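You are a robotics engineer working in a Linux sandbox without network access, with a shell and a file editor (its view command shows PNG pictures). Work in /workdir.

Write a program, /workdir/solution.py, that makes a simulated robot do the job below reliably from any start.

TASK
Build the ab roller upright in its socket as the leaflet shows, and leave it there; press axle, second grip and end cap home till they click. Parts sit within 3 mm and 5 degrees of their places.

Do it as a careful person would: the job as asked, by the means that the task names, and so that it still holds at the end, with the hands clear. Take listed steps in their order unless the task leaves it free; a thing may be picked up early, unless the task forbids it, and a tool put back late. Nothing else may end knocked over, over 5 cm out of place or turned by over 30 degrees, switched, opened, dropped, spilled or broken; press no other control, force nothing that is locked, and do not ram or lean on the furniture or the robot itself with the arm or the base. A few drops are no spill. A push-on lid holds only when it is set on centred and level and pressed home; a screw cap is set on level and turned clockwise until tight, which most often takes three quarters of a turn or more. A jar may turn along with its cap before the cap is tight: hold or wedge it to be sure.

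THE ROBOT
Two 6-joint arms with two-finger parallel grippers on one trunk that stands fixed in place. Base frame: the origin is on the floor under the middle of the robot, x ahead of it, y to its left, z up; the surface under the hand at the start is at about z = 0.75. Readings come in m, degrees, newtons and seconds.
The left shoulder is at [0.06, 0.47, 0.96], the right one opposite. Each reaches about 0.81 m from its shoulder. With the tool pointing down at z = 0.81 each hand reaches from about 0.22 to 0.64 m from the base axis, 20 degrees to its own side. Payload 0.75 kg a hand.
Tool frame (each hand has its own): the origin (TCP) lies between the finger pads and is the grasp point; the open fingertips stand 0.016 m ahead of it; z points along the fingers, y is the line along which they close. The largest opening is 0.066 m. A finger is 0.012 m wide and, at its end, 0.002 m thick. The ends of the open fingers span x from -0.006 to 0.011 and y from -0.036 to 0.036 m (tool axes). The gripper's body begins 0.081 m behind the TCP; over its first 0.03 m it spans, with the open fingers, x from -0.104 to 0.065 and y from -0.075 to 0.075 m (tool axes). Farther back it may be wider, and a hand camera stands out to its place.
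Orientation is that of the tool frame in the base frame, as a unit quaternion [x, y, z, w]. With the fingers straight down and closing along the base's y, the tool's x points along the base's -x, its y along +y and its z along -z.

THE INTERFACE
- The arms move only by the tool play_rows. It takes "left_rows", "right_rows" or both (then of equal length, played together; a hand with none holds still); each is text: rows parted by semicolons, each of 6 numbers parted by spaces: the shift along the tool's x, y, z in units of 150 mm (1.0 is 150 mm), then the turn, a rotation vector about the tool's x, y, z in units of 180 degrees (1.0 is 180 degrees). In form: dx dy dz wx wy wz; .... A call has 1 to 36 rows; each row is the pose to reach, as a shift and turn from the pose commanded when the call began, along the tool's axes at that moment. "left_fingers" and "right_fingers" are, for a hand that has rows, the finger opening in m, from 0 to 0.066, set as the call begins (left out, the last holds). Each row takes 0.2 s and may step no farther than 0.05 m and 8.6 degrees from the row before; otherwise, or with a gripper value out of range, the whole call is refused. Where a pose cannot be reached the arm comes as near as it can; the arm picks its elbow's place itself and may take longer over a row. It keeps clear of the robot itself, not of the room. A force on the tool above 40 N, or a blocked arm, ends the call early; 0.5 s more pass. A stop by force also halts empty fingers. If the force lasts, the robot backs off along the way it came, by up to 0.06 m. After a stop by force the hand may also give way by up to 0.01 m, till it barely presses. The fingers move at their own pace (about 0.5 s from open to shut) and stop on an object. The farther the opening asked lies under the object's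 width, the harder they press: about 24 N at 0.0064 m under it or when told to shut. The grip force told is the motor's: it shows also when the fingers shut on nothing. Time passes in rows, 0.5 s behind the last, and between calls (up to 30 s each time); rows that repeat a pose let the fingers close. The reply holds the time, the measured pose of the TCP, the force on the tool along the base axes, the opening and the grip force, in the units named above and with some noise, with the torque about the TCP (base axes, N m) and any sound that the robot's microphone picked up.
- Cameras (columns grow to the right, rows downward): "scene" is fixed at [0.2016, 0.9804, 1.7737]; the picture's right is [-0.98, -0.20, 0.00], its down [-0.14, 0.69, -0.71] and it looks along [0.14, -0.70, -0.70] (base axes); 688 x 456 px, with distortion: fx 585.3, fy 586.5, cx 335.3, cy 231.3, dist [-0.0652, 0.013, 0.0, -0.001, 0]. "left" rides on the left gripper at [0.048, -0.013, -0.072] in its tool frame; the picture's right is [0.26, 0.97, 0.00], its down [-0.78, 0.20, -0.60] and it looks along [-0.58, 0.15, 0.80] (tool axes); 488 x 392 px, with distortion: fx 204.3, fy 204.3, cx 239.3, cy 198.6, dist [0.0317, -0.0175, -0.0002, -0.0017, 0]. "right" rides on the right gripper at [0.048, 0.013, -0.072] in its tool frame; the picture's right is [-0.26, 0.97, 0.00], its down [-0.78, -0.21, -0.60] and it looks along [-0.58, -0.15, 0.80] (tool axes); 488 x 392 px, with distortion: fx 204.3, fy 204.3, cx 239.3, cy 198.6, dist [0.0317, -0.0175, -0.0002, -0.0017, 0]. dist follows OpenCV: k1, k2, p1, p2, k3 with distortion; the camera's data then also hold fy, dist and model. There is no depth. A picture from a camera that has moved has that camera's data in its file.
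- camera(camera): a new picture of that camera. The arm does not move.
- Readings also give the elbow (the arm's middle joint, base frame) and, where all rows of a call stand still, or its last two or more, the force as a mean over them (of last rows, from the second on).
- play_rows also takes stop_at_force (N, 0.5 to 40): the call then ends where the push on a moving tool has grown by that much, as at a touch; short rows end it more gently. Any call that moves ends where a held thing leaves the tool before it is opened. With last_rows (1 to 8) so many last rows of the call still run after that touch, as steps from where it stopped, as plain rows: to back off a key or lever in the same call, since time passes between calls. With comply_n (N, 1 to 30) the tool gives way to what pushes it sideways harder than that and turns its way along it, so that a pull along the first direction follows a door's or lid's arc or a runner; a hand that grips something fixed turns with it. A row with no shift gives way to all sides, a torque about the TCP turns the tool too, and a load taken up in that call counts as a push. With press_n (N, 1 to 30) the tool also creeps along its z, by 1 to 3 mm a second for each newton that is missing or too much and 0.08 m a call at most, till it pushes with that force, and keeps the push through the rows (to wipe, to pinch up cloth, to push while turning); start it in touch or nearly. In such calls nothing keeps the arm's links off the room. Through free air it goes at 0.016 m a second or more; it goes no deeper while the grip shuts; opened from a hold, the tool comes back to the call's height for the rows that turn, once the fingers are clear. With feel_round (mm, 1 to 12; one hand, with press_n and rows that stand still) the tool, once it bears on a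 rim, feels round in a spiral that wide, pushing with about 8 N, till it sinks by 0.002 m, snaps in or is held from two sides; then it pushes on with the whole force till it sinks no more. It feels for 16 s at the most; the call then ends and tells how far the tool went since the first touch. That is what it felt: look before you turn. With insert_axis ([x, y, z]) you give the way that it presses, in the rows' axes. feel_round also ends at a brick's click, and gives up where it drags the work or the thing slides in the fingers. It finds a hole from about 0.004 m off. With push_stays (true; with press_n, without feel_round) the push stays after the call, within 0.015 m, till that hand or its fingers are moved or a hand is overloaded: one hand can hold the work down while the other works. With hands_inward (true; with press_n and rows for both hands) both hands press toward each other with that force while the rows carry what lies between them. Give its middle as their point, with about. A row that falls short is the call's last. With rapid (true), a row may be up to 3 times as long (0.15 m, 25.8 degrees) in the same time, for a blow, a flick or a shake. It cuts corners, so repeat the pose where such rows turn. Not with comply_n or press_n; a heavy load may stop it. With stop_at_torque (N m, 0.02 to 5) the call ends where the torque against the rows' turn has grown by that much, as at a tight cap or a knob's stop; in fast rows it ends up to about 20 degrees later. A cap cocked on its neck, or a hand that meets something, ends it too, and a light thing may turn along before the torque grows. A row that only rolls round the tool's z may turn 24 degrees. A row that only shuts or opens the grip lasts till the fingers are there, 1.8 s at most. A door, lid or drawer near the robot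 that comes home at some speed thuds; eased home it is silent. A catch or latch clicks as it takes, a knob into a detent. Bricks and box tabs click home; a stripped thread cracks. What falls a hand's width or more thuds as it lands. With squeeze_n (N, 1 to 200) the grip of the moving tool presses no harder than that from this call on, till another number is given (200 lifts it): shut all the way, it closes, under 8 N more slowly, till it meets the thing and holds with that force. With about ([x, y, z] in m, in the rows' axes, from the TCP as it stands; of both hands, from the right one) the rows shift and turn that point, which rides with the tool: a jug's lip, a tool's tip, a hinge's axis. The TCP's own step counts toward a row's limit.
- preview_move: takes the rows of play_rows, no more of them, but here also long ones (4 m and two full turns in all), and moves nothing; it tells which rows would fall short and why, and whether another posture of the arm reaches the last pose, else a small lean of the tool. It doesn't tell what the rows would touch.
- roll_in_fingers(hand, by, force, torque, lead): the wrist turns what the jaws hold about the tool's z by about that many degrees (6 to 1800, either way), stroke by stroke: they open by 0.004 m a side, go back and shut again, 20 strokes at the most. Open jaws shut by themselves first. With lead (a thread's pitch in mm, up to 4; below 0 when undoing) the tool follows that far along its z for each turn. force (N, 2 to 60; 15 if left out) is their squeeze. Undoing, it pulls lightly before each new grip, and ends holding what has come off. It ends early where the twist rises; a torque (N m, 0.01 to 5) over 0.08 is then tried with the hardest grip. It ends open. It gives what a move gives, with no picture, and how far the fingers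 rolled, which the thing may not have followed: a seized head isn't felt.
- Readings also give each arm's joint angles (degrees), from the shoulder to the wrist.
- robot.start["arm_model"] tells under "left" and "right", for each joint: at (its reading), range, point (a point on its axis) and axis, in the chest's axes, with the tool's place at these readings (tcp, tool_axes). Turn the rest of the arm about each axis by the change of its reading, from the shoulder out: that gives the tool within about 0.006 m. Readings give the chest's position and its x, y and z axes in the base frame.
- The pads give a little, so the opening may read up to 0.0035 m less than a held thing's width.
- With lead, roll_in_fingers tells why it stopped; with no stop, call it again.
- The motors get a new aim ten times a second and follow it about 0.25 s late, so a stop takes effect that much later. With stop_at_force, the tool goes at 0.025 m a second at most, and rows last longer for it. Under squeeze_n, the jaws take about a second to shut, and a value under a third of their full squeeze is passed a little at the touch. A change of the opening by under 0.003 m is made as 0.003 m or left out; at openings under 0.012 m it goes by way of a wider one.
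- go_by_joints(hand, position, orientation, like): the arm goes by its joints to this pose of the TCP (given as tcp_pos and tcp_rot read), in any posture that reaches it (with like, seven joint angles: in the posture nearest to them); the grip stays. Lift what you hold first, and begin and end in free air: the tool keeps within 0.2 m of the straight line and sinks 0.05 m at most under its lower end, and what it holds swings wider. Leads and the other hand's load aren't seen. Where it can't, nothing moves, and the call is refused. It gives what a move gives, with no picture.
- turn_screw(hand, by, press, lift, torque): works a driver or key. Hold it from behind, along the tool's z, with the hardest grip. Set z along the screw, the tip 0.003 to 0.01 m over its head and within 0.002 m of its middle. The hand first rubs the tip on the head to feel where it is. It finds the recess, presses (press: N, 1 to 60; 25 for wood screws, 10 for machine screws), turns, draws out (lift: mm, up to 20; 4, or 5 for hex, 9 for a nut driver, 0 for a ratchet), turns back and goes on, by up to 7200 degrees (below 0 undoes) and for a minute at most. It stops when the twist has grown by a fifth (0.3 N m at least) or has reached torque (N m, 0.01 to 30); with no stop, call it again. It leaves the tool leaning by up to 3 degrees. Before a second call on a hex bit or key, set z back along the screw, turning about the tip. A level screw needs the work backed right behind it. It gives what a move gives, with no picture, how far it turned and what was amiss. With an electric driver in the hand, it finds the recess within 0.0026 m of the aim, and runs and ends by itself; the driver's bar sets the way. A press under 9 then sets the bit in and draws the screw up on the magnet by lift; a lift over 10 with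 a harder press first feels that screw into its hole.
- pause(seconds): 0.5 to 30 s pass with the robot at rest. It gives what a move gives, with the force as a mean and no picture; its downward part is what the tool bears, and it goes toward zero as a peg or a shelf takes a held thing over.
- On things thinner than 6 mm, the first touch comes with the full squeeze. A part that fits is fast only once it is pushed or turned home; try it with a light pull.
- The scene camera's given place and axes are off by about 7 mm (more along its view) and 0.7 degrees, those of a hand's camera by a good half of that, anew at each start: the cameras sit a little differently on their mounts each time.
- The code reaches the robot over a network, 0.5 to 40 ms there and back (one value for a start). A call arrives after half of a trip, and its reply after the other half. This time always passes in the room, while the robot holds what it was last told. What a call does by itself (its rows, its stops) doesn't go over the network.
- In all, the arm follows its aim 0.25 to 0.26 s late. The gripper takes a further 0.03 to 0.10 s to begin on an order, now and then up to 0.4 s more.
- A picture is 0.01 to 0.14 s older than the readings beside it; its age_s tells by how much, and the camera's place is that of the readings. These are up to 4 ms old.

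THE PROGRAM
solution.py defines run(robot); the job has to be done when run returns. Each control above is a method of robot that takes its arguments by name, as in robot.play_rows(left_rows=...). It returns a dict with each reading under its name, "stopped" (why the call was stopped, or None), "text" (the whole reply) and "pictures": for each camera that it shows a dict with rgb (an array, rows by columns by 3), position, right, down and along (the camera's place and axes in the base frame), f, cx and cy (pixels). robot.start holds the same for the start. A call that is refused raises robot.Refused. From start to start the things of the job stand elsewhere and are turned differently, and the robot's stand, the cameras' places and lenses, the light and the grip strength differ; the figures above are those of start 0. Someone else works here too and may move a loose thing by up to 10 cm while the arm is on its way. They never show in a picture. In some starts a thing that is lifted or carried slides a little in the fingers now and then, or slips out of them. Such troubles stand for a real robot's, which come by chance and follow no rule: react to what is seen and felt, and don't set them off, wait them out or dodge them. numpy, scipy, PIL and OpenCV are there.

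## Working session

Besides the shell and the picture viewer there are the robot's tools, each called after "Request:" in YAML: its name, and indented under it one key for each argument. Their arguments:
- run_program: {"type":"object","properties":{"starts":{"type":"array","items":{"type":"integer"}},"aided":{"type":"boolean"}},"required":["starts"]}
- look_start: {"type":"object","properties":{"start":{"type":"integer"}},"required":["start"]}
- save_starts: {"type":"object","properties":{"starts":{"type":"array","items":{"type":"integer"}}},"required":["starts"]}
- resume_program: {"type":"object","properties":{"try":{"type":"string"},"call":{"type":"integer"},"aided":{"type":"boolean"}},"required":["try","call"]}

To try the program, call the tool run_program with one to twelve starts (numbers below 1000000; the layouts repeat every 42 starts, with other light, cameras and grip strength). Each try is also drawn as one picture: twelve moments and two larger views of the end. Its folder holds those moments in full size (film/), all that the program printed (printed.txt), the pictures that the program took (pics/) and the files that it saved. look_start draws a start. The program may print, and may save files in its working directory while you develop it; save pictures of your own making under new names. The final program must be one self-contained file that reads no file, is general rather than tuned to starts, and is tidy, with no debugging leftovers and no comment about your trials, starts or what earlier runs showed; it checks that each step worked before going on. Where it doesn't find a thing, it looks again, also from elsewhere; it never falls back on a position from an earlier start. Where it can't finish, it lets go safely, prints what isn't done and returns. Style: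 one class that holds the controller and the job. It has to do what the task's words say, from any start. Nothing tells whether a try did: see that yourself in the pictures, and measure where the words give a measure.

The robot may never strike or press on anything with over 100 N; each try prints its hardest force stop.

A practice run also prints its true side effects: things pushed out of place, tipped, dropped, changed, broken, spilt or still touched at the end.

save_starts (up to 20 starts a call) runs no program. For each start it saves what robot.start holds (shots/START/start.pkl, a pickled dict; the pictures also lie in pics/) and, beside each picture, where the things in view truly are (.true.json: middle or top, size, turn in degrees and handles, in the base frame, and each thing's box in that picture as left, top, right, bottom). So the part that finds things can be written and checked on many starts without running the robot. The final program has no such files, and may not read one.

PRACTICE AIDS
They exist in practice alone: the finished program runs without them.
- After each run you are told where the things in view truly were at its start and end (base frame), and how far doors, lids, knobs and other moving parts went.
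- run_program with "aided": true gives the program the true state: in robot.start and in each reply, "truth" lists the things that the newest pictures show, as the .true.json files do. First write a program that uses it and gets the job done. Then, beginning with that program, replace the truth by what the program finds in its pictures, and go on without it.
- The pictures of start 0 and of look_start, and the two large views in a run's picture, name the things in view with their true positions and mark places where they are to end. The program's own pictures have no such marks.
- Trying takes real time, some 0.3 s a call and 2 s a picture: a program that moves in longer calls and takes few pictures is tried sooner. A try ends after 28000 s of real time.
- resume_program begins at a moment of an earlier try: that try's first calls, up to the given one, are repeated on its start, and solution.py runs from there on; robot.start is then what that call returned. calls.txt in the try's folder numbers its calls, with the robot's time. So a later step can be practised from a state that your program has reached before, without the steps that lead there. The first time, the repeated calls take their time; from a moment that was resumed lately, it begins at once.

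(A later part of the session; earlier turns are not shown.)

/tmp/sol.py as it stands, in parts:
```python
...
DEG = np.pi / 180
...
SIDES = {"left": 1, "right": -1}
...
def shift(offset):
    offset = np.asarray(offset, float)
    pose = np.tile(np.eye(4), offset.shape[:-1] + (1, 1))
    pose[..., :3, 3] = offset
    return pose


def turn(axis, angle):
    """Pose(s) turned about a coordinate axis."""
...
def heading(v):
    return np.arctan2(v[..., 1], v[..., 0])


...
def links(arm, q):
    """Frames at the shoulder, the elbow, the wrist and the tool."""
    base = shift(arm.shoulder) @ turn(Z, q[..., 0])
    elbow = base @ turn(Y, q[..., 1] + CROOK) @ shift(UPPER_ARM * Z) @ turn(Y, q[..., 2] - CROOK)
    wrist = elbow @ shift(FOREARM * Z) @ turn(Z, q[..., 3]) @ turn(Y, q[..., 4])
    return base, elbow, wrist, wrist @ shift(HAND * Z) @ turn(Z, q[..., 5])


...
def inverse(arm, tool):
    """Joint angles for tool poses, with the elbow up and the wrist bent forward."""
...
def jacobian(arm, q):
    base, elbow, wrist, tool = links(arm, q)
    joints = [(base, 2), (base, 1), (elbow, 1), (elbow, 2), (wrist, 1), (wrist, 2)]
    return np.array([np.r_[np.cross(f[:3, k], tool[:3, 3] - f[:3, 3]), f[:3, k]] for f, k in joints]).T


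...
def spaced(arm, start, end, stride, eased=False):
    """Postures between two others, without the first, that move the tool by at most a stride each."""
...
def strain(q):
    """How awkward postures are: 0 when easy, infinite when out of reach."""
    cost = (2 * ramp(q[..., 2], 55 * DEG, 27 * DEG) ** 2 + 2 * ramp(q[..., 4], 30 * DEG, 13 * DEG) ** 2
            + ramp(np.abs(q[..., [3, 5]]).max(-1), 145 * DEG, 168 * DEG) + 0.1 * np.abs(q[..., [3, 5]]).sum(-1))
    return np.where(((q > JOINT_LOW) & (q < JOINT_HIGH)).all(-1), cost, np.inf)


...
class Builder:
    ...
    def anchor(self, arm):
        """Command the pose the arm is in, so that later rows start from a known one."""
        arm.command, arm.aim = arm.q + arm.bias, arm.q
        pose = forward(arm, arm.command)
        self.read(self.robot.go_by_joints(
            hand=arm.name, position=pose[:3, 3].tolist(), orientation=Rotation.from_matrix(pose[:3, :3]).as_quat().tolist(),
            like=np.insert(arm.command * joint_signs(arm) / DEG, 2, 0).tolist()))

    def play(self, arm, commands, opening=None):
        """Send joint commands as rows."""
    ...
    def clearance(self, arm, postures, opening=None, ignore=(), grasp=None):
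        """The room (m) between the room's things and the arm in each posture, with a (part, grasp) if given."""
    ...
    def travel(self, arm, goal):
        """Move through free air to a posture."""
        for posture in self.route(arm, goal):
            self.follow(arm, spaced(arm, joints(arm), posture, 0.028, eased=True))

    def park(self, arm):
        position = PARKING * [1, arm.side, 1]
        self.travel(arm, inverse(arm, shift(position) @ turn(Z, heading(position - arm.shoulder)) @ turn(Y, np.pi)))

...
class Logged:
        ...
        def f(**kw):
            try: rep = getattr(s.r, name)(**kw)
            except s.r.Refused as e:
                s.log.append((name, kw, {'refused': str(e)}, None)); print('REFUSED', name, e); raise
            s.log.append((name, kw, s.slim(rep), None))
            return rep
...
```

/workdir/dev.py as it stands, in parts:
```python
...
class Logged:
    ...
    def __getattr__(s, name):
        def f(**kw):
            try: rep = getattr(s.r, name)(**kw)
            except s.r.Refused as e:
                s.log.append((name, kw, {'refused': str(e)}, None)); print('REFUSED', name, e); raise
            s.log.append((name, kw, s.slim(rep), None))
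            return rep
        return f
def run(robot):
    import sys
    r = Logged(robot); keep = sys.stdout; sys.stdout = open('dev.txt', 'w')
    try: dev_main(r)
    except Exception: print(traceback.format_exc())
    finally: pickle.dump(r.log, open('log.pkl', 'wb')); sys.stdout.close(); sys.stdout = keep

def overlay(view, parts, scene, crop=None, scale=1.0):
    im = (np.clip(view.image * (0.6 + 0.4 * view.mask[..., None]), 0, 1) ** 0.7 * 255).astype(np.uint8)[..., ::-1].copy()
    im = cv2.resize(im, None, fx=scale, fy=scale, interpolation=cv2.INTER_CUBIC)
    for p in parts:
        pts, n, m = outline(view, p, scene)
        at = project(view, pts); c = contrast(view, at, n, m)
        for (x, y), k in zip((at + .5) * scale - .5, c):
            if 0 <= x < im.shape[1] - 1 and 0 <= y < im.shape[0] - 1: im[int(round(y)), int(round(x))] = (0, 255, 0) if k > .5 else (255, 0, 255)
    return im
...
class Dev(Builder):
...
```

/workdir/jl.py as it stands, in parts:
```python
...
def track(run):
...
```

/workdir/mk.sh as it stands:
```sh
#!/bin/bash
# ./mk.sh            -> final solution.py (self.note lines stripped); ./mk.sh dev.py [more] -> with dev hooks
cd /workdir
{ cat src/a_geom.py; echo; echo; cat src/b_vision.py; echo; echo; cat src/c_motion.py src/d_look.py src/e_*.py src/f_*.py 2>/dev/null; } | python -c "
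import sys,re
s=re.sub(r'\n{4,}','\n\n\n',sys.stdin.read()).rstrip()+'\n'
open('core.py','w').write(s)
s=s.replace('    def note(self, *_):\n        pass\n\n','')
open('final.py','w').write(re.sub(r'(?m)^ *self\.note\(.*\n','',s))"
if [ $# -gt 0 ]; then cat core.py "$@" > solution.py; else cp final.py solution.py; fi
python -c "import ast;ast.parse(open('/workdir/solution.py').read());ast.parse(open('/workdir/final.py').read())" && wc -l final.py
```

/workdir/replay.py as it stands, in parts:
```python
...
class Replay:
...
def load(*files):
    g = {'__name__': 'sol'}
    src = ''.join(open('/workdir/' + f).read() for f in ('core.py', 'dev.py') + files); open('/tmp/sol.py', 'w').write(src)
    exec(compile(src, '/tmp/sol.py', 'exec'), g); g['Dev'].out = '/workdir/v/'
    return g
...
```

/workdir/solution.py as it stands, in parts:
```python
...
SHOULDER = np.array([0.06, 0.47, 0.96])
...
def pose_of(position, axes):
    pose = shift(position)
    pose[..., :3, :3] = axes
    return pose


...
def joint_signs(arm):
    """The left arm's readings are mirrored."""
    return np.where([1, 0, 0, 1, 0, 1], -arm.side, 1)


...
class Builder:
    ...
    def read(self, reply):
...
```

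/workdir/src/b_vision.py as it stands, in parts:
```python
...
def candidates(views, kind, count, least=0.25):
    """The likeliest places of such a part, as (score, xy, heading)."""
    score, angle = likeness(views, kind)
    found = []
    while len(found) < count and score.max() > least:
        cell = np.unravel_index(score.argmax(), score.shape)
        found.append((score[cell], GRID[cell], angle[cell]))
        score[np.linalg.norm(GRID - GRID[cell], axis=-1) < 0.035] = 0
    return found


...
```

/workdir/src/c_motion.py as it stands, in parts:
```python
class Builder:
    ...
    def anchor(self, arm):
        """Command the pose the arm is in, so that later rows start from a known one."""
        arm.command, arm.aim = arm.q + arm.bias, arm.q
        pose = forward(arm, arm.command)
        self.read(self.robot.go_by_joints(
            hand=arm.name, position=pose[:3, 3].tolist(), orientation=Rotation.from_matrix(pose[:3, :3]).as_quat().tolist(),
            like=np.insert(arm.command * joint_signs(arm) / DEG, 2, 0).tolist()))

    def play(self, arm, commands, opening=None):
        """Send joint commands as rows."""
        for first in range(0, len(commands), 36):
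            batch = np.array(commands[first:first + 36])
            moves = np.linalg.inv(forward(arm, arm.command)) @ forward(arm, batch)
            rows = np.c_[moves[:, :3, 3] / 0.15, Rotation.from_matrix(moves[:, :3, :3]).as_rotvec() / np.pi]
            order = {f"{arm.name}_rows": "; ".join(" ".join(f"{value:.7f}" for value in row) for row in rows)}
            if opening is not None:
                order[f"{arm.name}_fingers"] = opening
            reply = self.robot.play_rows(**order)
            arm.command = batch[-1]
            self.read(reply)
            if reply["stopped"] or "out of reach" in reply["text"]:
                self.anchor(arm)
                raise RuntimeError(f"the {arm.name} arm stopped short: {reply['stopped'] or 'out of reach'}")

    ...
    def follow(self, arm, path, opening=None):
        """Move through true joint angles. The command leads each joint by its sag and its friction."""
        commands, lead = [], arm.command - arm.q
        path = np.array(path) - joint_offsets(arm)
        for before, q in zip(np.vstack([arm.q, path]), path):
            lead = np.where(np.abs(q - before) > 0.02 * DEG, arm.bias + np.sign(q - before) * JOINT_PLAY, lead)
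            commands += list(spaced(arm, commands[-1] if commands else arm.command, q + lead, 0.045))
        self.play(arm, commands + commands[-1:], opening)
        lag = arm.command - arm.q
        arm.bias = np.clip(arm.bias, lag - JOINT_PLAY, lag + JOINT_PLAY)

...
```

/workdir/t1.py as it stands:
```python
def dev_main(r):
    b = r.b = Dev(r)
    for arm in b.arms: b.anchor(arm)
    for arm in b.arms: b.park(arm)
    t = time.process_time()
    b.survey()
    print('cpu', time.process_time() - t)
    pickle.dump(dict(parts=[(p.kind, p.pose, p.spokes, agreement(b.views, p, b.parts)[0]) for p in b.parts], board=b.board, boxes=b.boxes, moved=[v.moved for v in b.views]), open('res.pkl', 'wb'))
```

```bash
cd /workdir && cat > t3.py <<'EOF'
def dev_main(r):
    b = r.b = Dev(r)
    for arm in b.arms: b.anchor(arm)
    for arm in b.arms: b.park(arm)
    arm = b.arms[1]
    b.travel(arm, np.array([47, 24, 64, 0, 57, 5.]) * DEG)
    E = np.eye(6) * DEG
    for k in range(6): b.play(arm, [arm.command] * 2)
    for k in range(8): b.play(arm, [arm.command + 0.001 * E[5]] * 2)
    for k in range(12): b.play(arm, [arm.command + 0.1 * E[5]] * 2)
    for k in range(8): b.play(arm, [arm.command + 1.0 * E[5]] * 2)
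    for k in range(12): b.play(arm, [arm.command + 0.05 * E[0]] * 2)
    for k in range(14): b.play(arm, [arm.command + 0.05 * E[1]] * 2)
EOF
./mk.sh dev.py t3.py
```

```text
1177 final.py
```

Request:
run_program:
  starts: [0]
  aided: true

```text
start 0: the program ran to its end; ended at 75 s after 65 calls; force stops 0; side effects: none; picture: runs/012_start0/film.png
truly, at the start (base frame, m): hand guard middle [0.529, 0.064, 0.768], turned -100.0 degrees; roller wheel middle [0.525, 0.312, 0.776], turned 61.0 degrees; wheel spacer middle [0.405, -0.015, 0.77], turned 20.0 degrees; roller wheel middle [0.433, -0.368, 0.776], turned -169.0 degrees; hand guard middle [0.398, -0.135, 0.768], turned -122.0 degrees; roller axle middle [0.353, -0.006, 0.78], turned 170.0 degrees; bare roller grip middle [0.576, -0.092, 0.775], turned 69.0 degrees; grip end cap middle [0.329, -0.196, 0.769], turned 61.0 degrees; capped roller grip middle [0.461, -0.031, 0.812], turned -100.0 degrees; ab roller board middle [0.441, -0.027, 0.773], turned -100.0 degrees
truly, at the end (base frame, m): hand guard middle [0.529, 0.064, 0.768], turned -100.0 degrees; roller wheel middle [0.525, 0.312, 0.776], turned 61.0 degrees; wheel spacer middle [0.405, -0.015, 0.77], turned 20.0 degrees; roller wheel middle [0.433, -0.368, 0.776], turned -169.0 degrees; hand guard middle [0.398, -0.135, 0.768], turned -122.0 degrees; roller axle middle [0.353, -0.006, 0.78], turned 170.0 degrees; bare roller grip middle [0.576, -0.092, 0.775], turned 69.0 degrees; grip end cap middle [0.329, -0.196, 0.769], turned 61.0 degrees; capped roller grip middle [0.461, -0.031, 0.812], turned -100.0 degrees; ab roller board middle [0.441, -0.027, 0.773], turned -100.0 degrees; ab roller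 leaflet middle [0.74, -0.127, 0.883], turned -99.0 degrees
```

```bash
cd /workdir && python -c "
from jl import *
for e in track('runs/012_start0')[2:]: print(e.i,e.t,(e.cmd-e.q)/DEG,np.array(e.r['right_tcp_pos'])*1000,e.tau[:3])
"
```

```text
5 18.7 [ 0.14 -0.28 -0.96 -0.01 -0.24  0.12] [ 465.2  -40.4 1042.4] [ 0.33 -0.48 -2.18]
6 19.7 [ 0.14 -0.27 -0.97 -0.01 -0.15  0.02] [ 465.3  -40.2 1042.6] [ 0.14 -0.26 -1.62]
7 20.6 [ 0.14 -0.27 -0.97 -0.01 -0.15  0.02] [ 465.3  -40.2 1042.6] [-0.06 -0.23 -1.65]
8 21.6 [ 0.14 -0.27 -0.97 -0.01 -0.15  0.02] [ 465.3  -40.2 1042.6] [ 0.09 -0.27 -1.66]
9 22.5 [ 0.14 -0.27 -0.97 -0.01 -0.15  0.02] [ 465.3  -40.2 1042.6] [ 0.04 -0.13 -1.58]
10 23.4 [ 0.14 -0.27 -0.97 -0.01 -0.15  0.02] [ 465.3  -40.2 1042.6] [ 0.15 -0.35 -1.68]
11 24.4 [ 0.14 -0.27 -0.97 -0.01 -0.15  0.02] [ 465.3  -40.2 1042.6] [ 0.08 -0.36 -1.68]
12 25.3 [ 0.14 -0.27 -0.97 -0.01 -0.15  0.02] [ 465.3  -40.2 1042.6] [ 0.2  -0.18 -1.56]
13 26.2 [ 0.14 -0.27 -0.97 -0.01 -0.15  0.02] [ 465.3  -40.2 1042.6] [ 0.36 -0.22 -1.56]
14 27.2 [ 0.14 -0.27 -0.97 -0.01 -0.15  0.02] [ 465.3  -40.2 1042.6] [ 0.09 -0.34 -1.75]
15 28.1 [ 0.14 -0.27 -0.97 -0.01 -0.15  0.02] [ 465.3  -40.2 1042.6] [ 0.1  -0.22 -1.62]
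16 29.0 [ 0.14 -0.29 -0.94 -0.01 -0.19  0.03] [ 465.3  -40.2 1042.6] [ 0.03 -0.13 -1.52]
17 30.0 [ 0.14 -0.29 -0.94 -0.01 -0.19  0.03] [ 465.3  -40.2 1042.6] [ 0.01 -0.37 -1.72]
18 30.9 [ 0.14 -0.29 -0.94 -0.01 -0.19  0.03] [ 465.3  -40.2 1042.6] [ 0.15 -0.32 -1.67]
19 31.9 [ 0.14 -0.29 -0.94 -0.01 -0.19  0.03] [ 465.3  -40.2 1042.6] [ 0.14 -0.28 -1.69]
20 32.8 [ 0.14 -0.29 -0.94 -0.01 -0.19  0.13] [ 465.3  -40.2 1042.6] [ 0.03 -0.66 -1.79]
21 33.7 [ 0.14 -0.36 -0.82 -0.01 -0.2   0.23] [ 465.6  -39.9 1042.7] [-0.22 -1.32 -3.08]
22 34.6 [ 0.14 -0.36 -0.82 -0.01 -0.2   0.33] [ 465.6  -39.9 1042.7] [ 0.04 -0.68 -2.5 ]
23 35.6 [ 0.14 -0.36 -0.82 -0.01 -0.2   0.43] [ 465.6  -39.9 1042.7] [ 0.42 -1.06 -2.9 ]
24 36.5 [ 0.07 -0.36 -0.81  0.07 -0.18 -0.17] [ 465.3  -39.5 1042.8] [ 0.06 -1.26 -2.85]
25 37.5 [ 0.07 -0.36 -0.81  0.07 -0.18 -0.07] [ 465.3  -39.5 1042.8] [-0.2  -1.11 -2.68]
26 38.4 [ 0.07 -0.36 -0.84  0.07 -0.11  0.03] [ 465.4  -39.4 1042.8] [ 0.39  0.12 -0.65]
27 39.3 [ 0.07 -0.36 -0.84  0.07 -0.11  0.13] [ 465.4  -39.4 1042.8] [-0.02  0.7  -0.25]
28 40.3 [ 0.06 -0.35 -0.84  0.07 -0.12  0.23] [ 465.3  -39.4 1042.8] [ 0.4   0.21 -1.02]
29 41.2 [ 0.06 -0.36 -0.81  0.06 -0.08  0.33] [ 465.4  -39.2 1043. ] [-0.09  0.02 -0.66]
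30 42.1 [ 0.06 -0.36 -0.81  0.06 -0.08  0.43] [ 465.4  -39.2 1043. ] [-0.03 -0.38 -1.11]
31 43.1 [ 0.06 -0.35 -0.83  0.16 -0.01 -0.07] [ 465.7  -39.3 1043.1] [ 0.08 -0.29 -1.04]
32 44.0 [ 0.06 -0.46 -0.68  0.16 -0.26  0.43] [ 465.6  -39.4 1042.6] [ 0.21 -0.69 -2.66]
33 45.0 [ 0.05 -0.47 -0.67  0.16 -0.15  0.23] [ 465.8  -39.1 1042.7] [ 0.34 -0.25 -1.14]
34 45.9 [ 0.07 -0.46 -0.68  0.07 -0.16  0.13] [ 465.7  -39.1 1042.7] [-0.21  0.41  0.16]
35 46.9 [ 0.06 -0.47 -0.7   0.17 -0.17 -0.07] [ 465.8  -39.3 1042.5] [ 0.44  0.21 -1.08]
36 47.9 [ 0.07 -0.47 -0.68 -0.13 -0.16  0.03] [ 465.3  -38.7 1042.6] [ 0.36  0.59 -0.27]
37 48.8 [ 0.05 -0.45 -0.71  0.06 -0.08  0.33] [ 465.6  -38.8 1042.8] [-0.1   0.35 -0.46]
38 49.8 [ 0.06 -0.59 -0.53  0.17 -0.23  0.03] [ 466.1  -38.9 1042.4] [-0.34  0.18 -0.58]
39 50.7 [ 0.05 -0.59 -0.5   0.16 -0.3   0.53] [ 465.9  -38.9 1042.4] [ 0.22 -0.44 -1.17]
40 51.6 [ 0.1  -0.59 -0.5   0.16 -0.3   0.53] [ 465.9  -38.9 1042.4] [-0.49  0.   -1.01]
41 52.5 [ 0.16 -0.62 -0.49  0.16 -0.48  0.43] [ 465.7  -39.3 1041.9] [ 0.35 -0.82 -2.42]
42 53.5 [ 0.17 -0.62 -0.49  0.18 -0.48  0.23] [ 465.5  -39.1 1041.9] [-0.11  0.2  -0.74]
43 54.4 [ 0.22 -0.62 -0.49  0.18 -0.48  0.23] [ 465.5  -39.1 1041.9] [ 0.51 -0.53 -0.84]
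44 55.4 [ 0.26 -0.62 -0.48  0.18 -0.48  0.13] [ 465.4  -39.  1041.9] [-0.03 -0.56 -1.21]
45 56.3 [ 0.17 -0.63 -0.47  0.17 -0.46  0.03] [ 464.4  -37.9 1041.9] [-0.12  0.45 -0.59]
46 57.2 [ 0.17 -0.63 -0.48  0.18 -0.47 -0.07] [ 464.   -37.6 1041.9] [ 0.05 -0.15 -0.94]
47 58.2 [ 0.11 -0.75 -0.31  0.18 -0.49 -0.17] [ 463.6  -36.4 1041.8] [ 0.24 -1.27 -2.84]
48 59.1 [ 0.16 -0.75 -0.31  0.18 -0.49 -0.17] [ 463.6  -36.4 1041.8] [ 0.84 -0.35 -2.48]
49 60.0 [ 0.24 -0.72 -0.3  -0.21 -0.49  0.13] [ 462.9  -35.8 1042.1] [-0.23  0.18 -0.71]
50 61.0 [ 0.29 -0.72 -0.3  -0.21 -0.49  0.13] [ 462.9  -35.8 1042.1] [ 0.42 -0.53 -2.43]
51 61.9 [ 0.34 -0.72 -0.3  -0.21 -0.49  0.13] [ 462.9  -35.8 1042.1] [-0.59 -0.57 -2.26]
52 62.8 [ 0.33 -0.67 -0.31 -0.22 -0.5   0.13] [ 462.8  -35.8 1042.1] [ 0.44  0.04 -0.78]
53 63.8 [ 0.32 -0.62 -0.31 -0.22 -0.4   0.13] [ 462.9  -35.5 1042.3] [-0.1   0.41  0.07]
54 64.7 [ 0.32 -0.57 -0.32 -0.22 -0.3   0.13] [ 463.1  -35.3 1042.4] [0.64 1.48 0.73]
55 65.7 [ 0.32 -0.52 -0.32 -0.22 -0.3   0.13] [ 463.1  -35.3 1042.4] [0.52 0.44 0.03]
56 66.6 [ 0.32 -0.54 -0.33 -0.22 -0.33  0.13] [ 463.1  -35.3 1041.5] [-0.06  0.22 -1.1 ]
57 67.5 [ 0.32 -0.49 -0.33 -0.22 -0.33  0.13] [ 463.1  -35.3 1041.5] [-0.13 -0.14 -1.42]
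58 68.5 [ 0.32 -0.45 -0.36 -0.22 -0.15  0.13] [ 463.4  -35.  1041.5] [ 0.32  0.97 -0.09]
59 69.4 [ 0.32 -0.4  -0.36 -0.22 -0.15  0.13] [ 463.4  -35.  1041.5] [ 0.11 -0.09 -0.8 ]
60 70.3 [ 0.29 -0.38 -0.34 -0.23  0.08  0.13] [ 463.7  -34.2 1041.9] [0.27 1.01 0.67]
61 71.3 [ 0.3  -0.7  -0.28 -0.22 -0.35  0.23] [ 463.4  -34.7 1037.6] [-0.31 -1.09 -2.96]
62 72.2 [ 0.21 -0.62 -0.33 -0.22 -0.4   0.33] [ 462.5  -34.3 1037.5] [ 0.1  -0.55 -1.54]
63 73.1 [ 0.21 -0.57 -0.33 -0.22 -0.4   0.33] [ 462.5  -34.3 1037.5] [ 0.11 -0.11 -1.13]
64 74.1 [ 0.21 -0.52 -0.33 -0.22 -0.4   0.33] [ 462.5  -34.3 1037.5] [ 0.12  0.5  -0.75]
65 75.0 [ 0.2  -0.46 -0.34 -0.22 -0.31  0.33] [ 462.6  -34.1 1037.7] [0.26 1.08 0.22]
```

```bash
cd /workdir && cat > t3.py <<'EOF'
def dev_main(r):
    b = r.b = Dev(r)
    for arm in b.arms: b.anchor(arm)
    for arm in b.arms: b.park(arm)
    b.boxes += [(shift([0.5, 0, 0.5]), np.array([1, 1, 0.39])), (shift([1.02, 0, 0.5]), np.array([0.5, 0.5, 0.54]))]
    rng = np.random.default_rng(int(r.start['left_tcp_pos'][0] * 1e4))
    for arm in b.arms:
        n = 0
        while n < 14:
            p = np.array([rng.uniform(.25, .48), arm.side * rng.uniform(-.15, .4), rng.uniform(.95, 1.08)])
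            T = shift(p) @ turn(Z, heading(p - arm.shoulder) + rng.uniform(-1, 1)) @ turn(Y, rng.uniform(100, 190) * DEG) @ turn(Z, rng.uniform(-1, 1))
            q = inverse(arm, T)
            if not np.isfinite(strain(q)) or b.clearance(arm, q)[0] < 0.06: continue
            b.travel(arm, q); n += 1
            for k in range(3):
                s = rng.choice([-1, 1], 6) * np.array([1, 1.8, 1.5, 1.2, 1.2, 1.2]) * DEG
                for sg in (1, -1):
                    m = [1, 3, 6][k]
                    path = list(np.linspace(arm.command, q + sg * s, m + 1)[1:])
                    b.play(arm, path + path[-1:])
        b.park(arm)
EOF
./mk.sh dev.py t3.py
```

```text
1177 final.py
```

Request:
run_program:
  starts: [1,2,3]
  aided: true

```text
start 1: the simulator could not run this start; take another

start 2: the simulator could not run this start; take another

start 3: the simulator could not run this start; take another
```

```bash
cd /workdir && cat > an7.py <<'EOF'
from jl import *
import glob
for run in sorted(glob.glob('runs/013*')):
  T=track(run)
  for h in SIDES:
    S=[e for e in T if e.arm.name==h]; R=[]
    for p,e in zip(S,S[1:]):
        if len(e.cmds) in (2,4,7) and abs(e.cmd-p.cmd).max()<4*DEG:
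            b,el,w,t=[f[:3,3] for f in links(e.arm,e.q)]; J=jacobian(e.arm,e.q); r=lambda x:np.cos(e.q[0])*(x-b)[0]+np.sin(e.q[0])*(x-b)[1]
            R.append((np.sign(e.cmd-p.cmd),(e.cmd-e.q)/DEG,abs(e.q-p.q)/DEG,-J[2],np.full(6,len(e.cmds))))
    s,lag,dq,g,n=np.array(R).transpose(1,2,0)
    o=[]
    for j in range(6):
        k=dq[j]>.5
        A=np.c_[np.ones(k.sum()),g[j,k],s[j,k],s[j,k]*abs(g[j,k])]; x=np.linalg.lstsq(A,lag[j,k],rcond=1e-4)[0]; res=lag[j,k]-A@x
        o.append('%s s%.2f'%(x,res.std()))
        if j==1: ex=[(round((res*s[j,k])[n[j,k]==m].mean(),2),round(res[n[j,k]==m].std(),2)) for m in (2,4,7)]
    print(run[-6:],h[0],' '.join(o),np.array(ex).ravel())
EOF
python an7.py; cat runs/013*/dev.txt
```

```text
Traceback (most recent call last):
  File "/workdir/an7.py", line 4, in <module>
    T=track(run)
  File "/workdir/jl.py", line 5, in track
    L=pickle.load(open(run+'/log.pkl','rb')); A={n:Record(name=n,side=s,shoulder=SHOULDER*[1,s,1]) for n,s in SIDES.items()}; C={}; out=[]
                  ~~~~^^^^^^^^^^^^^^^^^^^^^
FileNotFoundError: [Errno 2] No such file or directory: 'runs/013_start1/log.pkl'
```

```bash
cd /workdir; ls -la runs/013*; cat runs/013*/printed.txt | head; free -m
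```

```text
runs/013_start1:
total 80
drwxr-xr-x  4 agent agent  4096 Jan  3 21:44 .
drwxr-xr-x 19 agent agent  4096 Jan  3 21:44 ..
drwxr-xr-x  2 agent agent  4096 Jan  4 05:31 .link
-rw-r--r--  1 agent agent     0 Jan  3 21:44 dev.txt
drwxr-xr-x  2 agent agent  4096 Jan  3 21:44 pics
-rw-r--r--  1 agent agent     0 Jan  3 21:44 printed.txt
-rw-r--r--  1 agent agent 64003 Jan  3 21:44 solution.py

runs/013_start2:
total 80
drwxr-xr-x  4 agent agent  4096 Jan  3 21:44 .
drwxr-xr-x 19 agent agent  4096 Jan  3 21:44 ..
drwxr-xr-x  2 agent agent  4096 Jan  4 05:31 .link
-rw-r--r--  1 agent agent     0 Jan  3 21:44 dev.txt
drwxr-xr-x  2 agent agent  4096 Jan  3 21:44 pics
-rw-r--r--  1 agent agent     0 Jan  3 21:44 printed.txt
-rw-r--r--  1 agent agent 64003 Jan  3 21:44 solution.py

runs/013_start3:
total 80
drwxr-xr-x  4 agent agent  4096 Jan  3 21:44 .
drwxr-xr-x 19 agent agent  4096 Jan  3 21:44 ..
drwxr-xr-x  2 agent agent  4096 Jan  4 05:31 .link
-rw-r--r--  1 agent agent     0 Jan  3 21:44 dev.txt
drwxr-xr-x  2 agent agent  4096 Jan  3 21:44 pics
-rw-r--r--  1 agent agent     0 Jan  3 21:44 printed.txt
-rw-r--r--  1 agent agent 64003 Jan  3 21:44 solution.py
               total        used        free      shared  buff/cache   available
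Mem:            3984         355        3620          13         228        3629
Swap:              0           0           0
```

Request:
run_program:
  starts: [8]
  aided: true

```text
start 8: the simulator could not run this start; take another
```

```bash
cd /workdir; ls runs | tail -5; ls -la runs/014_start8 2>/dev/null; ps aux --sort=-%cpu | head -5; timeout 60 python - <<'EOF'
import pickle
from replay import load, Replay
g=load(); globals().update({k:v for k,v in g.items() if not k.startswith('__')})
r=Replay('/workdir/runs/012_start0'); b=r.b=Dev(r)
for arm in b.arms: b.anchor(arm)
for arm in b.arms: b.park(arm)
b.boxes += [(shift([0.5, 0, 0.5]), np.array([1, 1, 0.39])), (shift([1.02, 0, 0.5]), np.array([0.5, 0.5, 0.54]))]
rng=np.random.default_rng(0); arm=b.arms[0]; C=[]
for k in range(500):
    p = np.array([rng.uniform(.25, .48), arm.side * rng.uniform(-.15, .4), rng.uniform(.95, 1.08)])
    T = shift(p) @ turn(Z, heading(p - arm.shoulder) + rng.uniform(-1, 1)) @ turn(Y, rng.uniform(100, 190) * DEG) @ turn(Z, rng.uniform(-1, 1))
    q = inverse(arm, T)
    if np.isfinite(strain(q)): C.append(b.clearance(arm,q)[0])
print(len(C),max(C))
EOF
```

```text
012_start0
013_start1
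013_start2
013_start3
014_start8
total 80
drwxr-xr-x  4 agent agent  4096 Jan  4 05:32 .
drwxr-xr-x 20 agent agent  4096 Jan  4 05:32 ..
drwxr-xr-x  2 agent agent  4096 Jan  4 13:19 .link
-rw-r--r--  1 agent agent     0 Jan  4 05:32 dev.txt
drwxr-xr-x  2 agent agent  4096 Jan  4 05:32 pics
-rw-r--r--  1 agent agent     0 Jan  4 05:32 printed.txt
-rw-r--r--  1 agent agent 64003 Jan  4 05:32 solution.py
USER       PID %CPU %MEM    VSZ   RSS TTY      STAT START   TIME COMMAND
root         1  0.2  0.3  64468 12512 ?        S<Ll Jan03   2:24 /process_api --firecracker-init --addr 0.0.0.0:2024 --max-ws-buffer-size 32768 --block-local-connections --log-vsock-port 5002 --control-vsock-port 5001 --listen-vsock-port 2024 --tcp-readiness-only --auth-required
root      2523  0.1  0.0      0     0 ?        I    13:19   0:00 [kdamond.0]
root        41  0.0  0.0      0     0 ?        S    Jan03   0:06 [kcompactd0]
400 0.050582915051605545
```

```bash
cd /workdir
python - <<'EOF'
s=open('/workdir/dev.py').read()
old=s[s.index("def run(robot):"):s.index("def overlay")]
s=s.replace(old,'''LIMIT = 1200
def run(robot):
    import sys, os, threading, faulthandler
    r = Logged(robot); keep = sys.stdout; sys.stdout = open('dev.txt', 'w', buffering=1)
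    def bark():
        print('WATCHDOG'); faulthandler.dump_traceback(sys.stdout); pickle.dump(list(r.log), open('log.pkl', 'wb')); os._exit(3)
    dog = threading.Timer(LIMIT, bark); dog.daemon = True; dog.start(); t0 = time.time()
    try: dev_main(r)
    except Exception: print(traceback.format_exc())
    finally:
        dog.cancel(); print('real %.0f cpu %.0f' % (time.time() - t0, time.process_time()))
        pickle.dump(r.log, open('log.pkl', 'wb')); sys.stdout.close(); sys.stdout = keep

''')
s=s.replace('''        def f(**kw):
''','''        def f(**kw):
            if len(s.log) > 3000: raise SystemError('too many calls')
''')
open('/workdir/dev.py','w').write(s)
s=open('/workdir/t3.py').read()
s=s.replace("        while n < 14:\n","        for _ in range(300):\n            if n >= 12: break\n").replace("< 0.06: continue","< 0.04: continue")
open('/workdir/t3.py','w').write("LIMIT = 400\n"+s)
s=open('/workdir/src/b_vision.py').read()
s=s.replace('''    while len(found) < count and score.max() > least:
        cell = np.unravel_index(score.argmax(), score.shape)
''','''    for _ in range(count):
        cell = np.unravel_index(score.argmax(), score.shape)
        if score[cell] < least:
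            break
''')
open('/workdir/src/b_vision.py','w').write(s)
EOF
./mk.sh dev.py t3.py; grep -n "while " solution.py
# prove the watchdog works, and dry-run the test on a fake perfect robot
cat > fake.py <<'EOF'
import sys,os,pickle,copy
from replay import load,Refused
g=load(*sys.argv[1:]); globals().update({k:v for k,v in g.items() if not k.startswith('__')})
class Fake:
    Refused=Refused
    def __init__(s): s.start=pickle.load(open('/workdir/shots/1/start.pkl','rb')); s.r=dict(s.start,pictures={}); s.C={}; s.n=0
    def put(s,h):
        a=Record(side=SIDES[h],shoulder=SHOULDER*[1,SIDES[h],1]); s.n+=1
        s.r=dict(s.r,**{h+'_tcp_pos':s.C[h][:3,3].tolist(),h+'_joint angles':np.insert(inverse(a,s.C[h])*joint_signs(a)/DEG,2,0).tolist()}); return s.r
    def go_by_joints(s,hand,position,orientation,like): s.C[hand]=pose_of(position,Rotation.from_quat(orientation).as_matrix()); return s.put(hand)
    def play_rows(s,**kw):
        h='left' if 'left_rows' in kw else 'right'; x=np.array(kw[h+'_rows'].split(';')[-1].split(),float)
        s.C[h]=s.C[h]@pose_of(x[:3]*.15,Rotation.from_rotvec(x[3:]*np.pi).as_matrix()); return s.put(h)
os.chdir('/tmp'); f=Fake(); g['run'](f); print(f.n,open('dev.txt').read())
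EOF
printf 'LIMIT=2\ndef dev_main(r):\n    while True: pass\n' > tw.py; time timeout 30 python fake.py tw.py; echo rc $?; head -3 /tmp/dev.txt; timeout 100 python fake.py t3.py
```

```text
1179 final.py
5:picked by the hand that suits it best and lined up over the stack while the other hand
rc 3
WATCHDOG
Current thread 0x00007fbbcb9606c0 (most recent call first):
  File "/tmp/sol.py", line 1225 in bark
177 real 0 cpu 1

real	0m2.344s
user	0m2.494s
sys	0m0.032s
```

Request:
run_program:
  starts: [1,2]
  aided: true

```text
start 1: the program ran to its end; ended at 21 s after 7 calls; force stops 0; side effects: none; picture: runs/015_start1/film.png
truly, at the start (base frame, m): hand guard middle [0.512, 0.165, 0.768], turned 92.0 degrees; roller wheel middle [0.512, 0.343, 0.776], turned -104.0 degrees; wheel spacer middle [0.414, 0.054, 0.77], turned -5.0 degrees; roller wheel middle [0.544, -0.248, 0.776], turned 173.0 degrees; hand guard middle [0.441, -0.03, 0.768], turned -89.0 degrees; roller axle middle [0.353, 0.079, 0.78], turned -179.0 degrees; bare roller grip middle [0.552, 0.044, 0.778], turned -133.0 degrees; grip end cap middle [0.491, -0.11, 0.769], turned 89.0 degrees; capped roller grip middle [0.464, 0.076, 0.812], turned -89.0 degrees; ab roller board middle [0.444, 0.075, 0.773], turned -89.0 degrees
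truly, at the end (base frame, m): hand guard middle [0.512, 0.165, 0.768], turned 92.0 degrees; roller wheel middle [0.512, 0.343, 0.776], turned -104.0 degrees; wheel spacer middle [0.414, 0.054, 0.77], turned -5.0 degrees; roller wheel middle [0.544, -0.248, 0.776], turned 173.0 degrees; hand guard middle [0.441, -0.03, 0.768], turned -89.0 degrees; roller axle middle [0.353, 0.079, 0.78], turned -179.0 degrees; bare roller grip middle [0.552, 0.044, 0.778], turned -133.0 degrees; grip end cap middle [0.491, -0.11, 0.769], turned 89.0 degrees; capped roller grip middle [0.464, 0.076, 0.812], turned -89.0 degrees; ab roller board middle [0.444, 0.075, 0.773], turned -89.0 degrees; ab roller leaflet middle [0.77, 0.079, 0.883], turned -80.0 degrees

start 2: the program ran to its end; ended at 18 s after 7 calls; force stops 0; side effects: none; picture: runs/015_start2/film.png
truly, at the start (base frame, m): hand guard middle [0.417, 0.278, 0.768], turned 147.0 degrees; roller wheel middle [0.411, 0.424, 0.776], turned -81.0 degrees; wheel spacer middle [0.387, 0.081, 0.77], turned 23.0 degrees; roller wheel middle [0.577, -0.255, 0.776], turned -50.0 degrees; hand guard middle [0.407, -0.008, 0.768], turned 62.0 degrees; roller axle middle [0.328, 0.06, 0.78], turned -168.0 degrees; bare roller grip middle [0.536, 0.002, 0.778], turned 49.0 degrees; grip end cap middle [0.387, -0.093, 0.769], turned -151.0 degrees; capped roller grip middle [0.438, 0.078, 0.812], turned -78.0 degrees; ab roller board middle [0.418, 0.074, 0.773], turned -78.0 degrees
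truly, at the end (base frame, m): hand guard middle [0.417, 0.278, 0.768], turned 147.0 degrees; roller wheel middle [0.411, 0.424, 0.776], turned -81.0 degrees; wheel spacer middle [0.387, 0.081, 0.77], turned 23.0 degrees; roller wheel middle [0.577, -0.255, 0.776], turned -50.0 degrees; hand guard middle [0.407, -0.008, 0.768], turned 62.0 degrees; roller axle middle [0.328, 0.06, 0.78], turned -168.0 degrees; bare roller grip middle [0.536, 0.002, 0.778], turned 49.0 degrees; grip end cap middle [0.387, -0.093, 0.769], turned -151.0 degrees; capped roller grip middle [0.438, 0.078, 0.812], turned -78.0 degrees; ab roller board middle [0.418, 0.074, 0.773], turned -78.0 degrees; ab roller leaflet middle [0.685, 0.188, 0.883], turned -76.0 degrees
```

```bash
cd /workdir; rm -rf runs/013* runs/014* 2>/dev/null; sed -i 's/runs\/013/runs\/015/' an7.py; cat runs/015*/dev.txt; python an7.py
```

```text
REFUSED play_rows row 1 steps farther than a row can; nothing moved
Traceback (most recent call last):
  File "solution.py", line 1227, in run
    try: dev_main(r)
         ~~~~~~~~^^^
  File "solution.py", line 1286, in dev_main
    b.play(arm, path + path[-1:])
    ~~~~~~^^^^^^^^^^^^^^^^^^^^^^^
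  File "solution.py", line 791, in play
    reply = self.robot.play_rows(**order)
  File "solution.py", line 1214, in f
    try: rep = getattr(s.r, name)(**kw)
               ~~~~~~~~~~~~~~~~~~^^^^^^
Refused: row 1 steps farther than a row can; nothing moved

real 15 cpu 0
REFUSED play_rows row 1 steps farther than a row can; nothing moved
Traceback (most recent call last):
  File "solution.py", line 1227, in run
    try: dev_main(r)
         ~~~~~~~~^^^
  File "solution.py", line 1286, in dev_main
    b.play(arm, path + path[-1:])
    ~~~~~~^^^^^^^^^^^^^^^^^^^^^^^
  File "solution.py", line 791, in play
    reply = self.robot.play_rows(**order)
  File "solution.py", line 1214, in f
    try: rep = getattr(s.r, name)(**kw)
               ~~~~~~~~~~~~~~~~~~^^^^^^
Refused: row 1 steps farther than a row can; nothing moved

real 13 cpu 0
start1 l [ 0.09  0.   -0.09  0.  ] s0.00 [-0.76 -0.46  0.76  0.46] s0.00 [-0.52 -0.2   0.52  0.2 ] s0.00 [-0.22 -0.    0.22  0.  ] s0.00 [-0.05 -0.    0.05  0.  ] s0.00 [ 0.17 -0.    0.17  0.  ] s0.00 [ 0.  0. nan nan nan nan]/workdir/an7.py:17: RuntimeWarning: Mean of empty slice.
  if j==1: ex=[(round((res*s[j,k])[n[j,k]==m].mean(),2),round(res[n[j,k]==m].std(),2)) for m in (2,4,7)]
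numpy/_core/_methods.py:144: RuntimeWarning: invalid value encountered in scalar divide
  ret = ret.dtype.type(ret / rcount)
numpy/_core/_methods.py:222: RuntimeWarning: Degrees of freedom <= 0 for slice
  ret = _var(a, axis=axis, dtype=dtype, out=out, ddof=ddof,
numpy/_core/_methods.py:180: RuntimeWarning: invalid value encountered in divide
  arrmean = um.true_divide(arrmean, div, out=arrmean,
numpy/_core/_methods.py:214: RuntimeWarning: invalid value encountered in scalar divide
  ret = ret.dtype.type(ret / rcount)
Traceback (most recent call last):
  File "/workdir/an7.py", line 11, in <module>
    s,lag,dq,g,n=np.array(R).transpose(1,2,0)
                 ~~~~~~~~~~~~~~~~~~~~~^^^^^^^
ValueError: axes don't match array
```

```bash
cd /workdir && python - <<'EOF'
s=open('/workdir/src/c_motion.py').read()
s=s.replace('''        """Send joint commands as rows."""
        for first in range(0, len(commands), 36):
            batch = np.array(commands[first:first + 36])
''','''        """Send joint commands as rows."""
        commands = np.vstack([spaced(arm, a, b, 0.045) for a, b in zip([arm.command, *commands], commands)])
        for first in range(0, len(commands), 36):
            batch = commands[first:first + 36]
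''').replace("            commands += list(spaced(arm, commands[-1] if commands else arm.command, q + lead, 0.045))\n","            commands.append(q + lead)\n")
s=s.replace("        arm.command, arm.aim = arm.q + arm.bias, arm.q\n","        arm.command = arm.q + arm.bias\n")
open('/workdir/src/c_motion.py','w').write(s)
s=open('/workdir/t3.py').read()
s=s.replace("[1, 3, 6][k]","[2, 4, 10][k]")
open('/workdir/t3.py','w').write(s)
s=open('/workdir/an7.py').read()
s=s.replace("(2,4,7)","(3,5,11)").replace('015','016')
open('/workdir/an7.py','w').write(s)
EOF
./mk.sh dev.py t3.py && timeout 100 python fake.py t3.py
```

```text
1180 final.py
177 real 1 cpu 1
```

Request:
run_program:
  starts: [1,2]
  aided: true

```text
start 1: the program ran to its end; ended at 406 s after 178 calls; force stops 0; side effects: none; picture: runs/016_start1/film.png
truly, at the start (base frame, m): hand guard middle [0.512, 0.165, 0.768], turned 92.0 degrees; roller wheel middle [0.512, 0.343, 0.776], turned -104.0 degrees; wheel spacer middle [0.414, 0.054, 0.77], turned -5.0 degrees; roller wheel middle [0.544, -0.248, 0.776], turned 173.0 degrees; hand guard middle [0.441, -0.03, 0.768], turned -89.0 degrees; roller axle middle [0.353, 0.079, 0.78], turned -179.0 degrees; bare roller grip middle [0.552, 0.044, 0.778], turned -133.0 degrees; grip end cap middle [0.491, -0.11, 0.769], turned 89.0 degrees; capped roller grip middle [0.464, 0.076, 0.812], turned -89.0 degrees; ab roller board middle [0.444, 0.075, 0.773], turned -89.0 degrees
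truly, at the end (base frame, m): hand guard middle [0.512, 0.165, 0.768], turned 92.0 degrees; roller wheel middle [0.512, 0.343, 0.776], turned -104.0 degrees; wheel spacer middle [0.414, 0.054, 0.77], turned -5.0 degrees; roller wheel middle [0.544, -0.248, 0.776], turned 173.0 degrees; hand guard middle [0.441, -0.03, 0.768], turned -89.0 degrees; roller axle middle [0.353, 0.079, 0.78], turned -179.0 degrees; bare roller grip middle [0.552, 0.044, 0.778], turned -133.0 degrees; grip end cap middle [0.491, -0.11, 0.769], turned 89.0 degrees

start 2: the program ran to its end; ended at 405 s after 177 calls; force stops 0; side effects: none; picture: runs/016_start2/film.png
truly, at the start (base frame, m): hand guard middle [0.417, 0.278, 0.768], turned 147.0 degrees; roller wheel middle [0.411, 0.424, 0.776], turned -81.0 degrees; wheel spacer middle [0.387, 0.081, 0.77], turned 23.0 degrees; roller wheel middle [0.577, -0.255, 0.776], turned -50.0 degrees; hand guard middle [0.407, -0.008, 0.768], turned 62.0 degrees; roller axle middle [0.328, 0.06, 0.78], turned -168.0 degrees; bare roller grip middle [0.536, 0.002, 0.778], turned 49.0 degrees; grip end cap middle [0.387, -0.093, 0.769], turned -151.0 degrees; capped roller grip middle [0.438, 0.078, 0.812], turned -78.0 degrees; ab roller board middle [0.418, 0.074, 0.773], turned -78.0 degrees
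truly, at the end (base frame, m): hand guard middle [0.417, 0.278, 0.768], turned 147.0 degrees; roller wheel middle [0.411, 0.424, 0.776], turned -81.0 degrees; wheel spacer middle [0.387, 0.081, 0.77], turned 23.0 degrees; roller wheel middle [0.577, -0.255, 0.776], turned -50.0 degrees; hand guard middle [0.407, -0.008, 0.768], turned 62.0 degrees; roller axle middle [0.328, 0.06, 0.78], turned -168.0 degrees; bare roller grip middle [0.536, 0.002, 0.778], turned 49.0 degrees; grip end cap middle [0.387, -0.093, 0.769], turned -151.0 degrees
```

```bash
cd /workdir; cat runs/016*/dev.txt | tail; python an7.py 2>&1 | tail
```

```text
real 265 cpu 1
real 269 cpu 1
start1 l [0.01 0.   0.15 0.  ] s0.13 [ 0.36 -2.56 -0.02  1.6 ] s0.20 [-0.41 -0.47  0.18  0.52] s0.16 [-0.   -1.8   0.15  0.32] s0.28 [ 0.04 -0.53  0.18 -0.36] s0.20 [-0.03  0.    0.    0.  ] s0.29 [-0.    0.19 -0.01  0.22  0.01  0.16]
start1 r [-0.01  0.    0.11  0.  ] s0.13 [ 0.17 -2.44  0.13  1.18] s0.19 [-0.15 -0.88  0.21  0.33] s0.19 [-0.01 -2.32  0.15  0.18] s0.19 [ 0.02 -2.    0.07  1.95] s0.19 [0.07 0.   0.11 0.  ] s0.26 [-0.    0.2  -0.06  0.2   0.05  0.15]
start2 l [-0.06  0.    0.15  0.  ] s0.13 [-0.05 -1.79  0.14  1.14] s0.15 [-0.26 -0.61  0.46 -0.28] s0.23 [ 0.07 -1.13  0.23 -1.87] s0.31 [ 0.05 -1.88  0.18  0.43] s0.20 [-0.13  0.    0.09 -0.  ] s0.36 [-0.03  0.13  0.04  0.13 -0.    0.18]
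start2 r [0.01 0.   0.12 0.  ] s0.09 [ 0.37 -2.65 -0.14  1.76] s0.15 [-0.08 -1.17  0.04  1.06] s0.14 [ 0.03 -4.06 -0.01  2.24] s0.38 [-0.04 -1.29  0.23 -0.77] s0.17 [0.03 0.   0.03 0.  ] s0.43 [ 0.02  0.13 -0.01  0.16 -0.01  0.16]
```

```bash
cd /workdir && cat > an8.py <<'EOF'
from jl import *
import glob
RES=[];CMD=[]
for run in sorted(glob.glob('runs/016*')):
  T=track(run)
  for h in SIDES:
    S=[e for e in T if e.arm.name==h]; R=[]
    for p,e in zip(S,S[1:]):
        if len(e.cmds) in (3,5,11) and abs(e.cmd-p.cmd).max()<4*DEG:
            R.append((np.sign(e.cmd-p.cmd),(e.cmd-e.q)/DEG,abs(e.cmd-p.cmd)/DEG,-jacobian(e.arm,e.q)[2],e.cmd/DEG,(e.q-p.q)/DEG,e.tau))
    s,lag,dc,g,c,dq,tau=np.array(R).transpose(1,2,0); res=np.full(lag.shape,np.nan)
    for j in range(6):
        k=dc[j]>.5
        A=np.c_[np.ones(k.sum()),g[j,k],s[j,k],s[j,k]*abs(g[j,k])]; x=np.linalg.lstsq(A,lag[j,k],rcond=1e-4)[0]; res[j,k]=lag[j,k]-A@x
    RES.append(res);CMD.append(c)
    print('still-joint drift',np.array([dq[j,dc[j]<.01].std() for j in range(6)]),'fric',np.array([(tau[j]*s[j])[dc[j]>.5].mean() for j in range(6)]))
res=np.hstack(RES);c=np.hstack(CMD)
for j in range(6):
    r=res[j]; o=[]
    for same in (0,1):
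        for ds in ([1],[2],[3,4,5]):
            P=np.array([(r[i],r[i+d]) for d in ds for i in range(len(r)-d) if np.isfinite(r[i]+r[i+d]) and (abs(c[j,i]-c[j,i+d])<.01)==same and abs(c[j,i]-c[j,i+d])<4])
            o.append(np.corrcoef(P.T)[0,1] if len(P)>5 else np.nan)
    print(j,np.array(o),np.nanpercentile(r,[1,10,25,50,75,90,99]))
EOF
python an8.py
```

```text
still-joint drift [0.11 0.16 0.23 0.43 0.2  0.42] fric [0.02 0.57 1.3  0.05 0.2  0.01]
still-joint drift [0.13 0.15 0.33 0.14 0.14 0.33] fric [0.07 0.61 1.05 0.08 0.22 0.02]
still-joint drift [0.13 0.16 0.36 0.19 0.34 0.33] fric [ 0.24  0.43  1.36  0.04  0.1  -0.  ]
still-joint drift [0.08 0.13 0.19 0.51 0.27 0.54] fric [ 0.01  0.55  1.58  0.12  0.21 -0.01]
0 [ 0.13  0.03 -0.09   nan -0.12 -0.01] [-0.27 -0.15 -0.08  0.    0.07  0.15  0.29]
1 [0.3  0.42 0.19  nan 0.59 0.49] [-0.42 -0.25 -0.1   0.02  0.11  0.21  0.41]
2 [ 0.11  0.17  0.26   nan  0.17 -0.13] [-0.44 -0.21 -0.11  0.01  0.12  0.2   0.41]
3 [ 0.06  0.01  0.02   nan -0.18  0.01] [-0.59 -0.32 -0.13  0.01  0.12  0.28  0.71]
4 [ 0.    0.32  0.01   nan -0.19  0.07] [-0.34 -0.22 -0.13 -0.01  0.11  0.22  0.44]
5 [-0.01 -0.27  0.08   nan  0.14 -0.01] [-0.73 -0.35 -0.19  0.03  0.16  0.33  0.82]
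```

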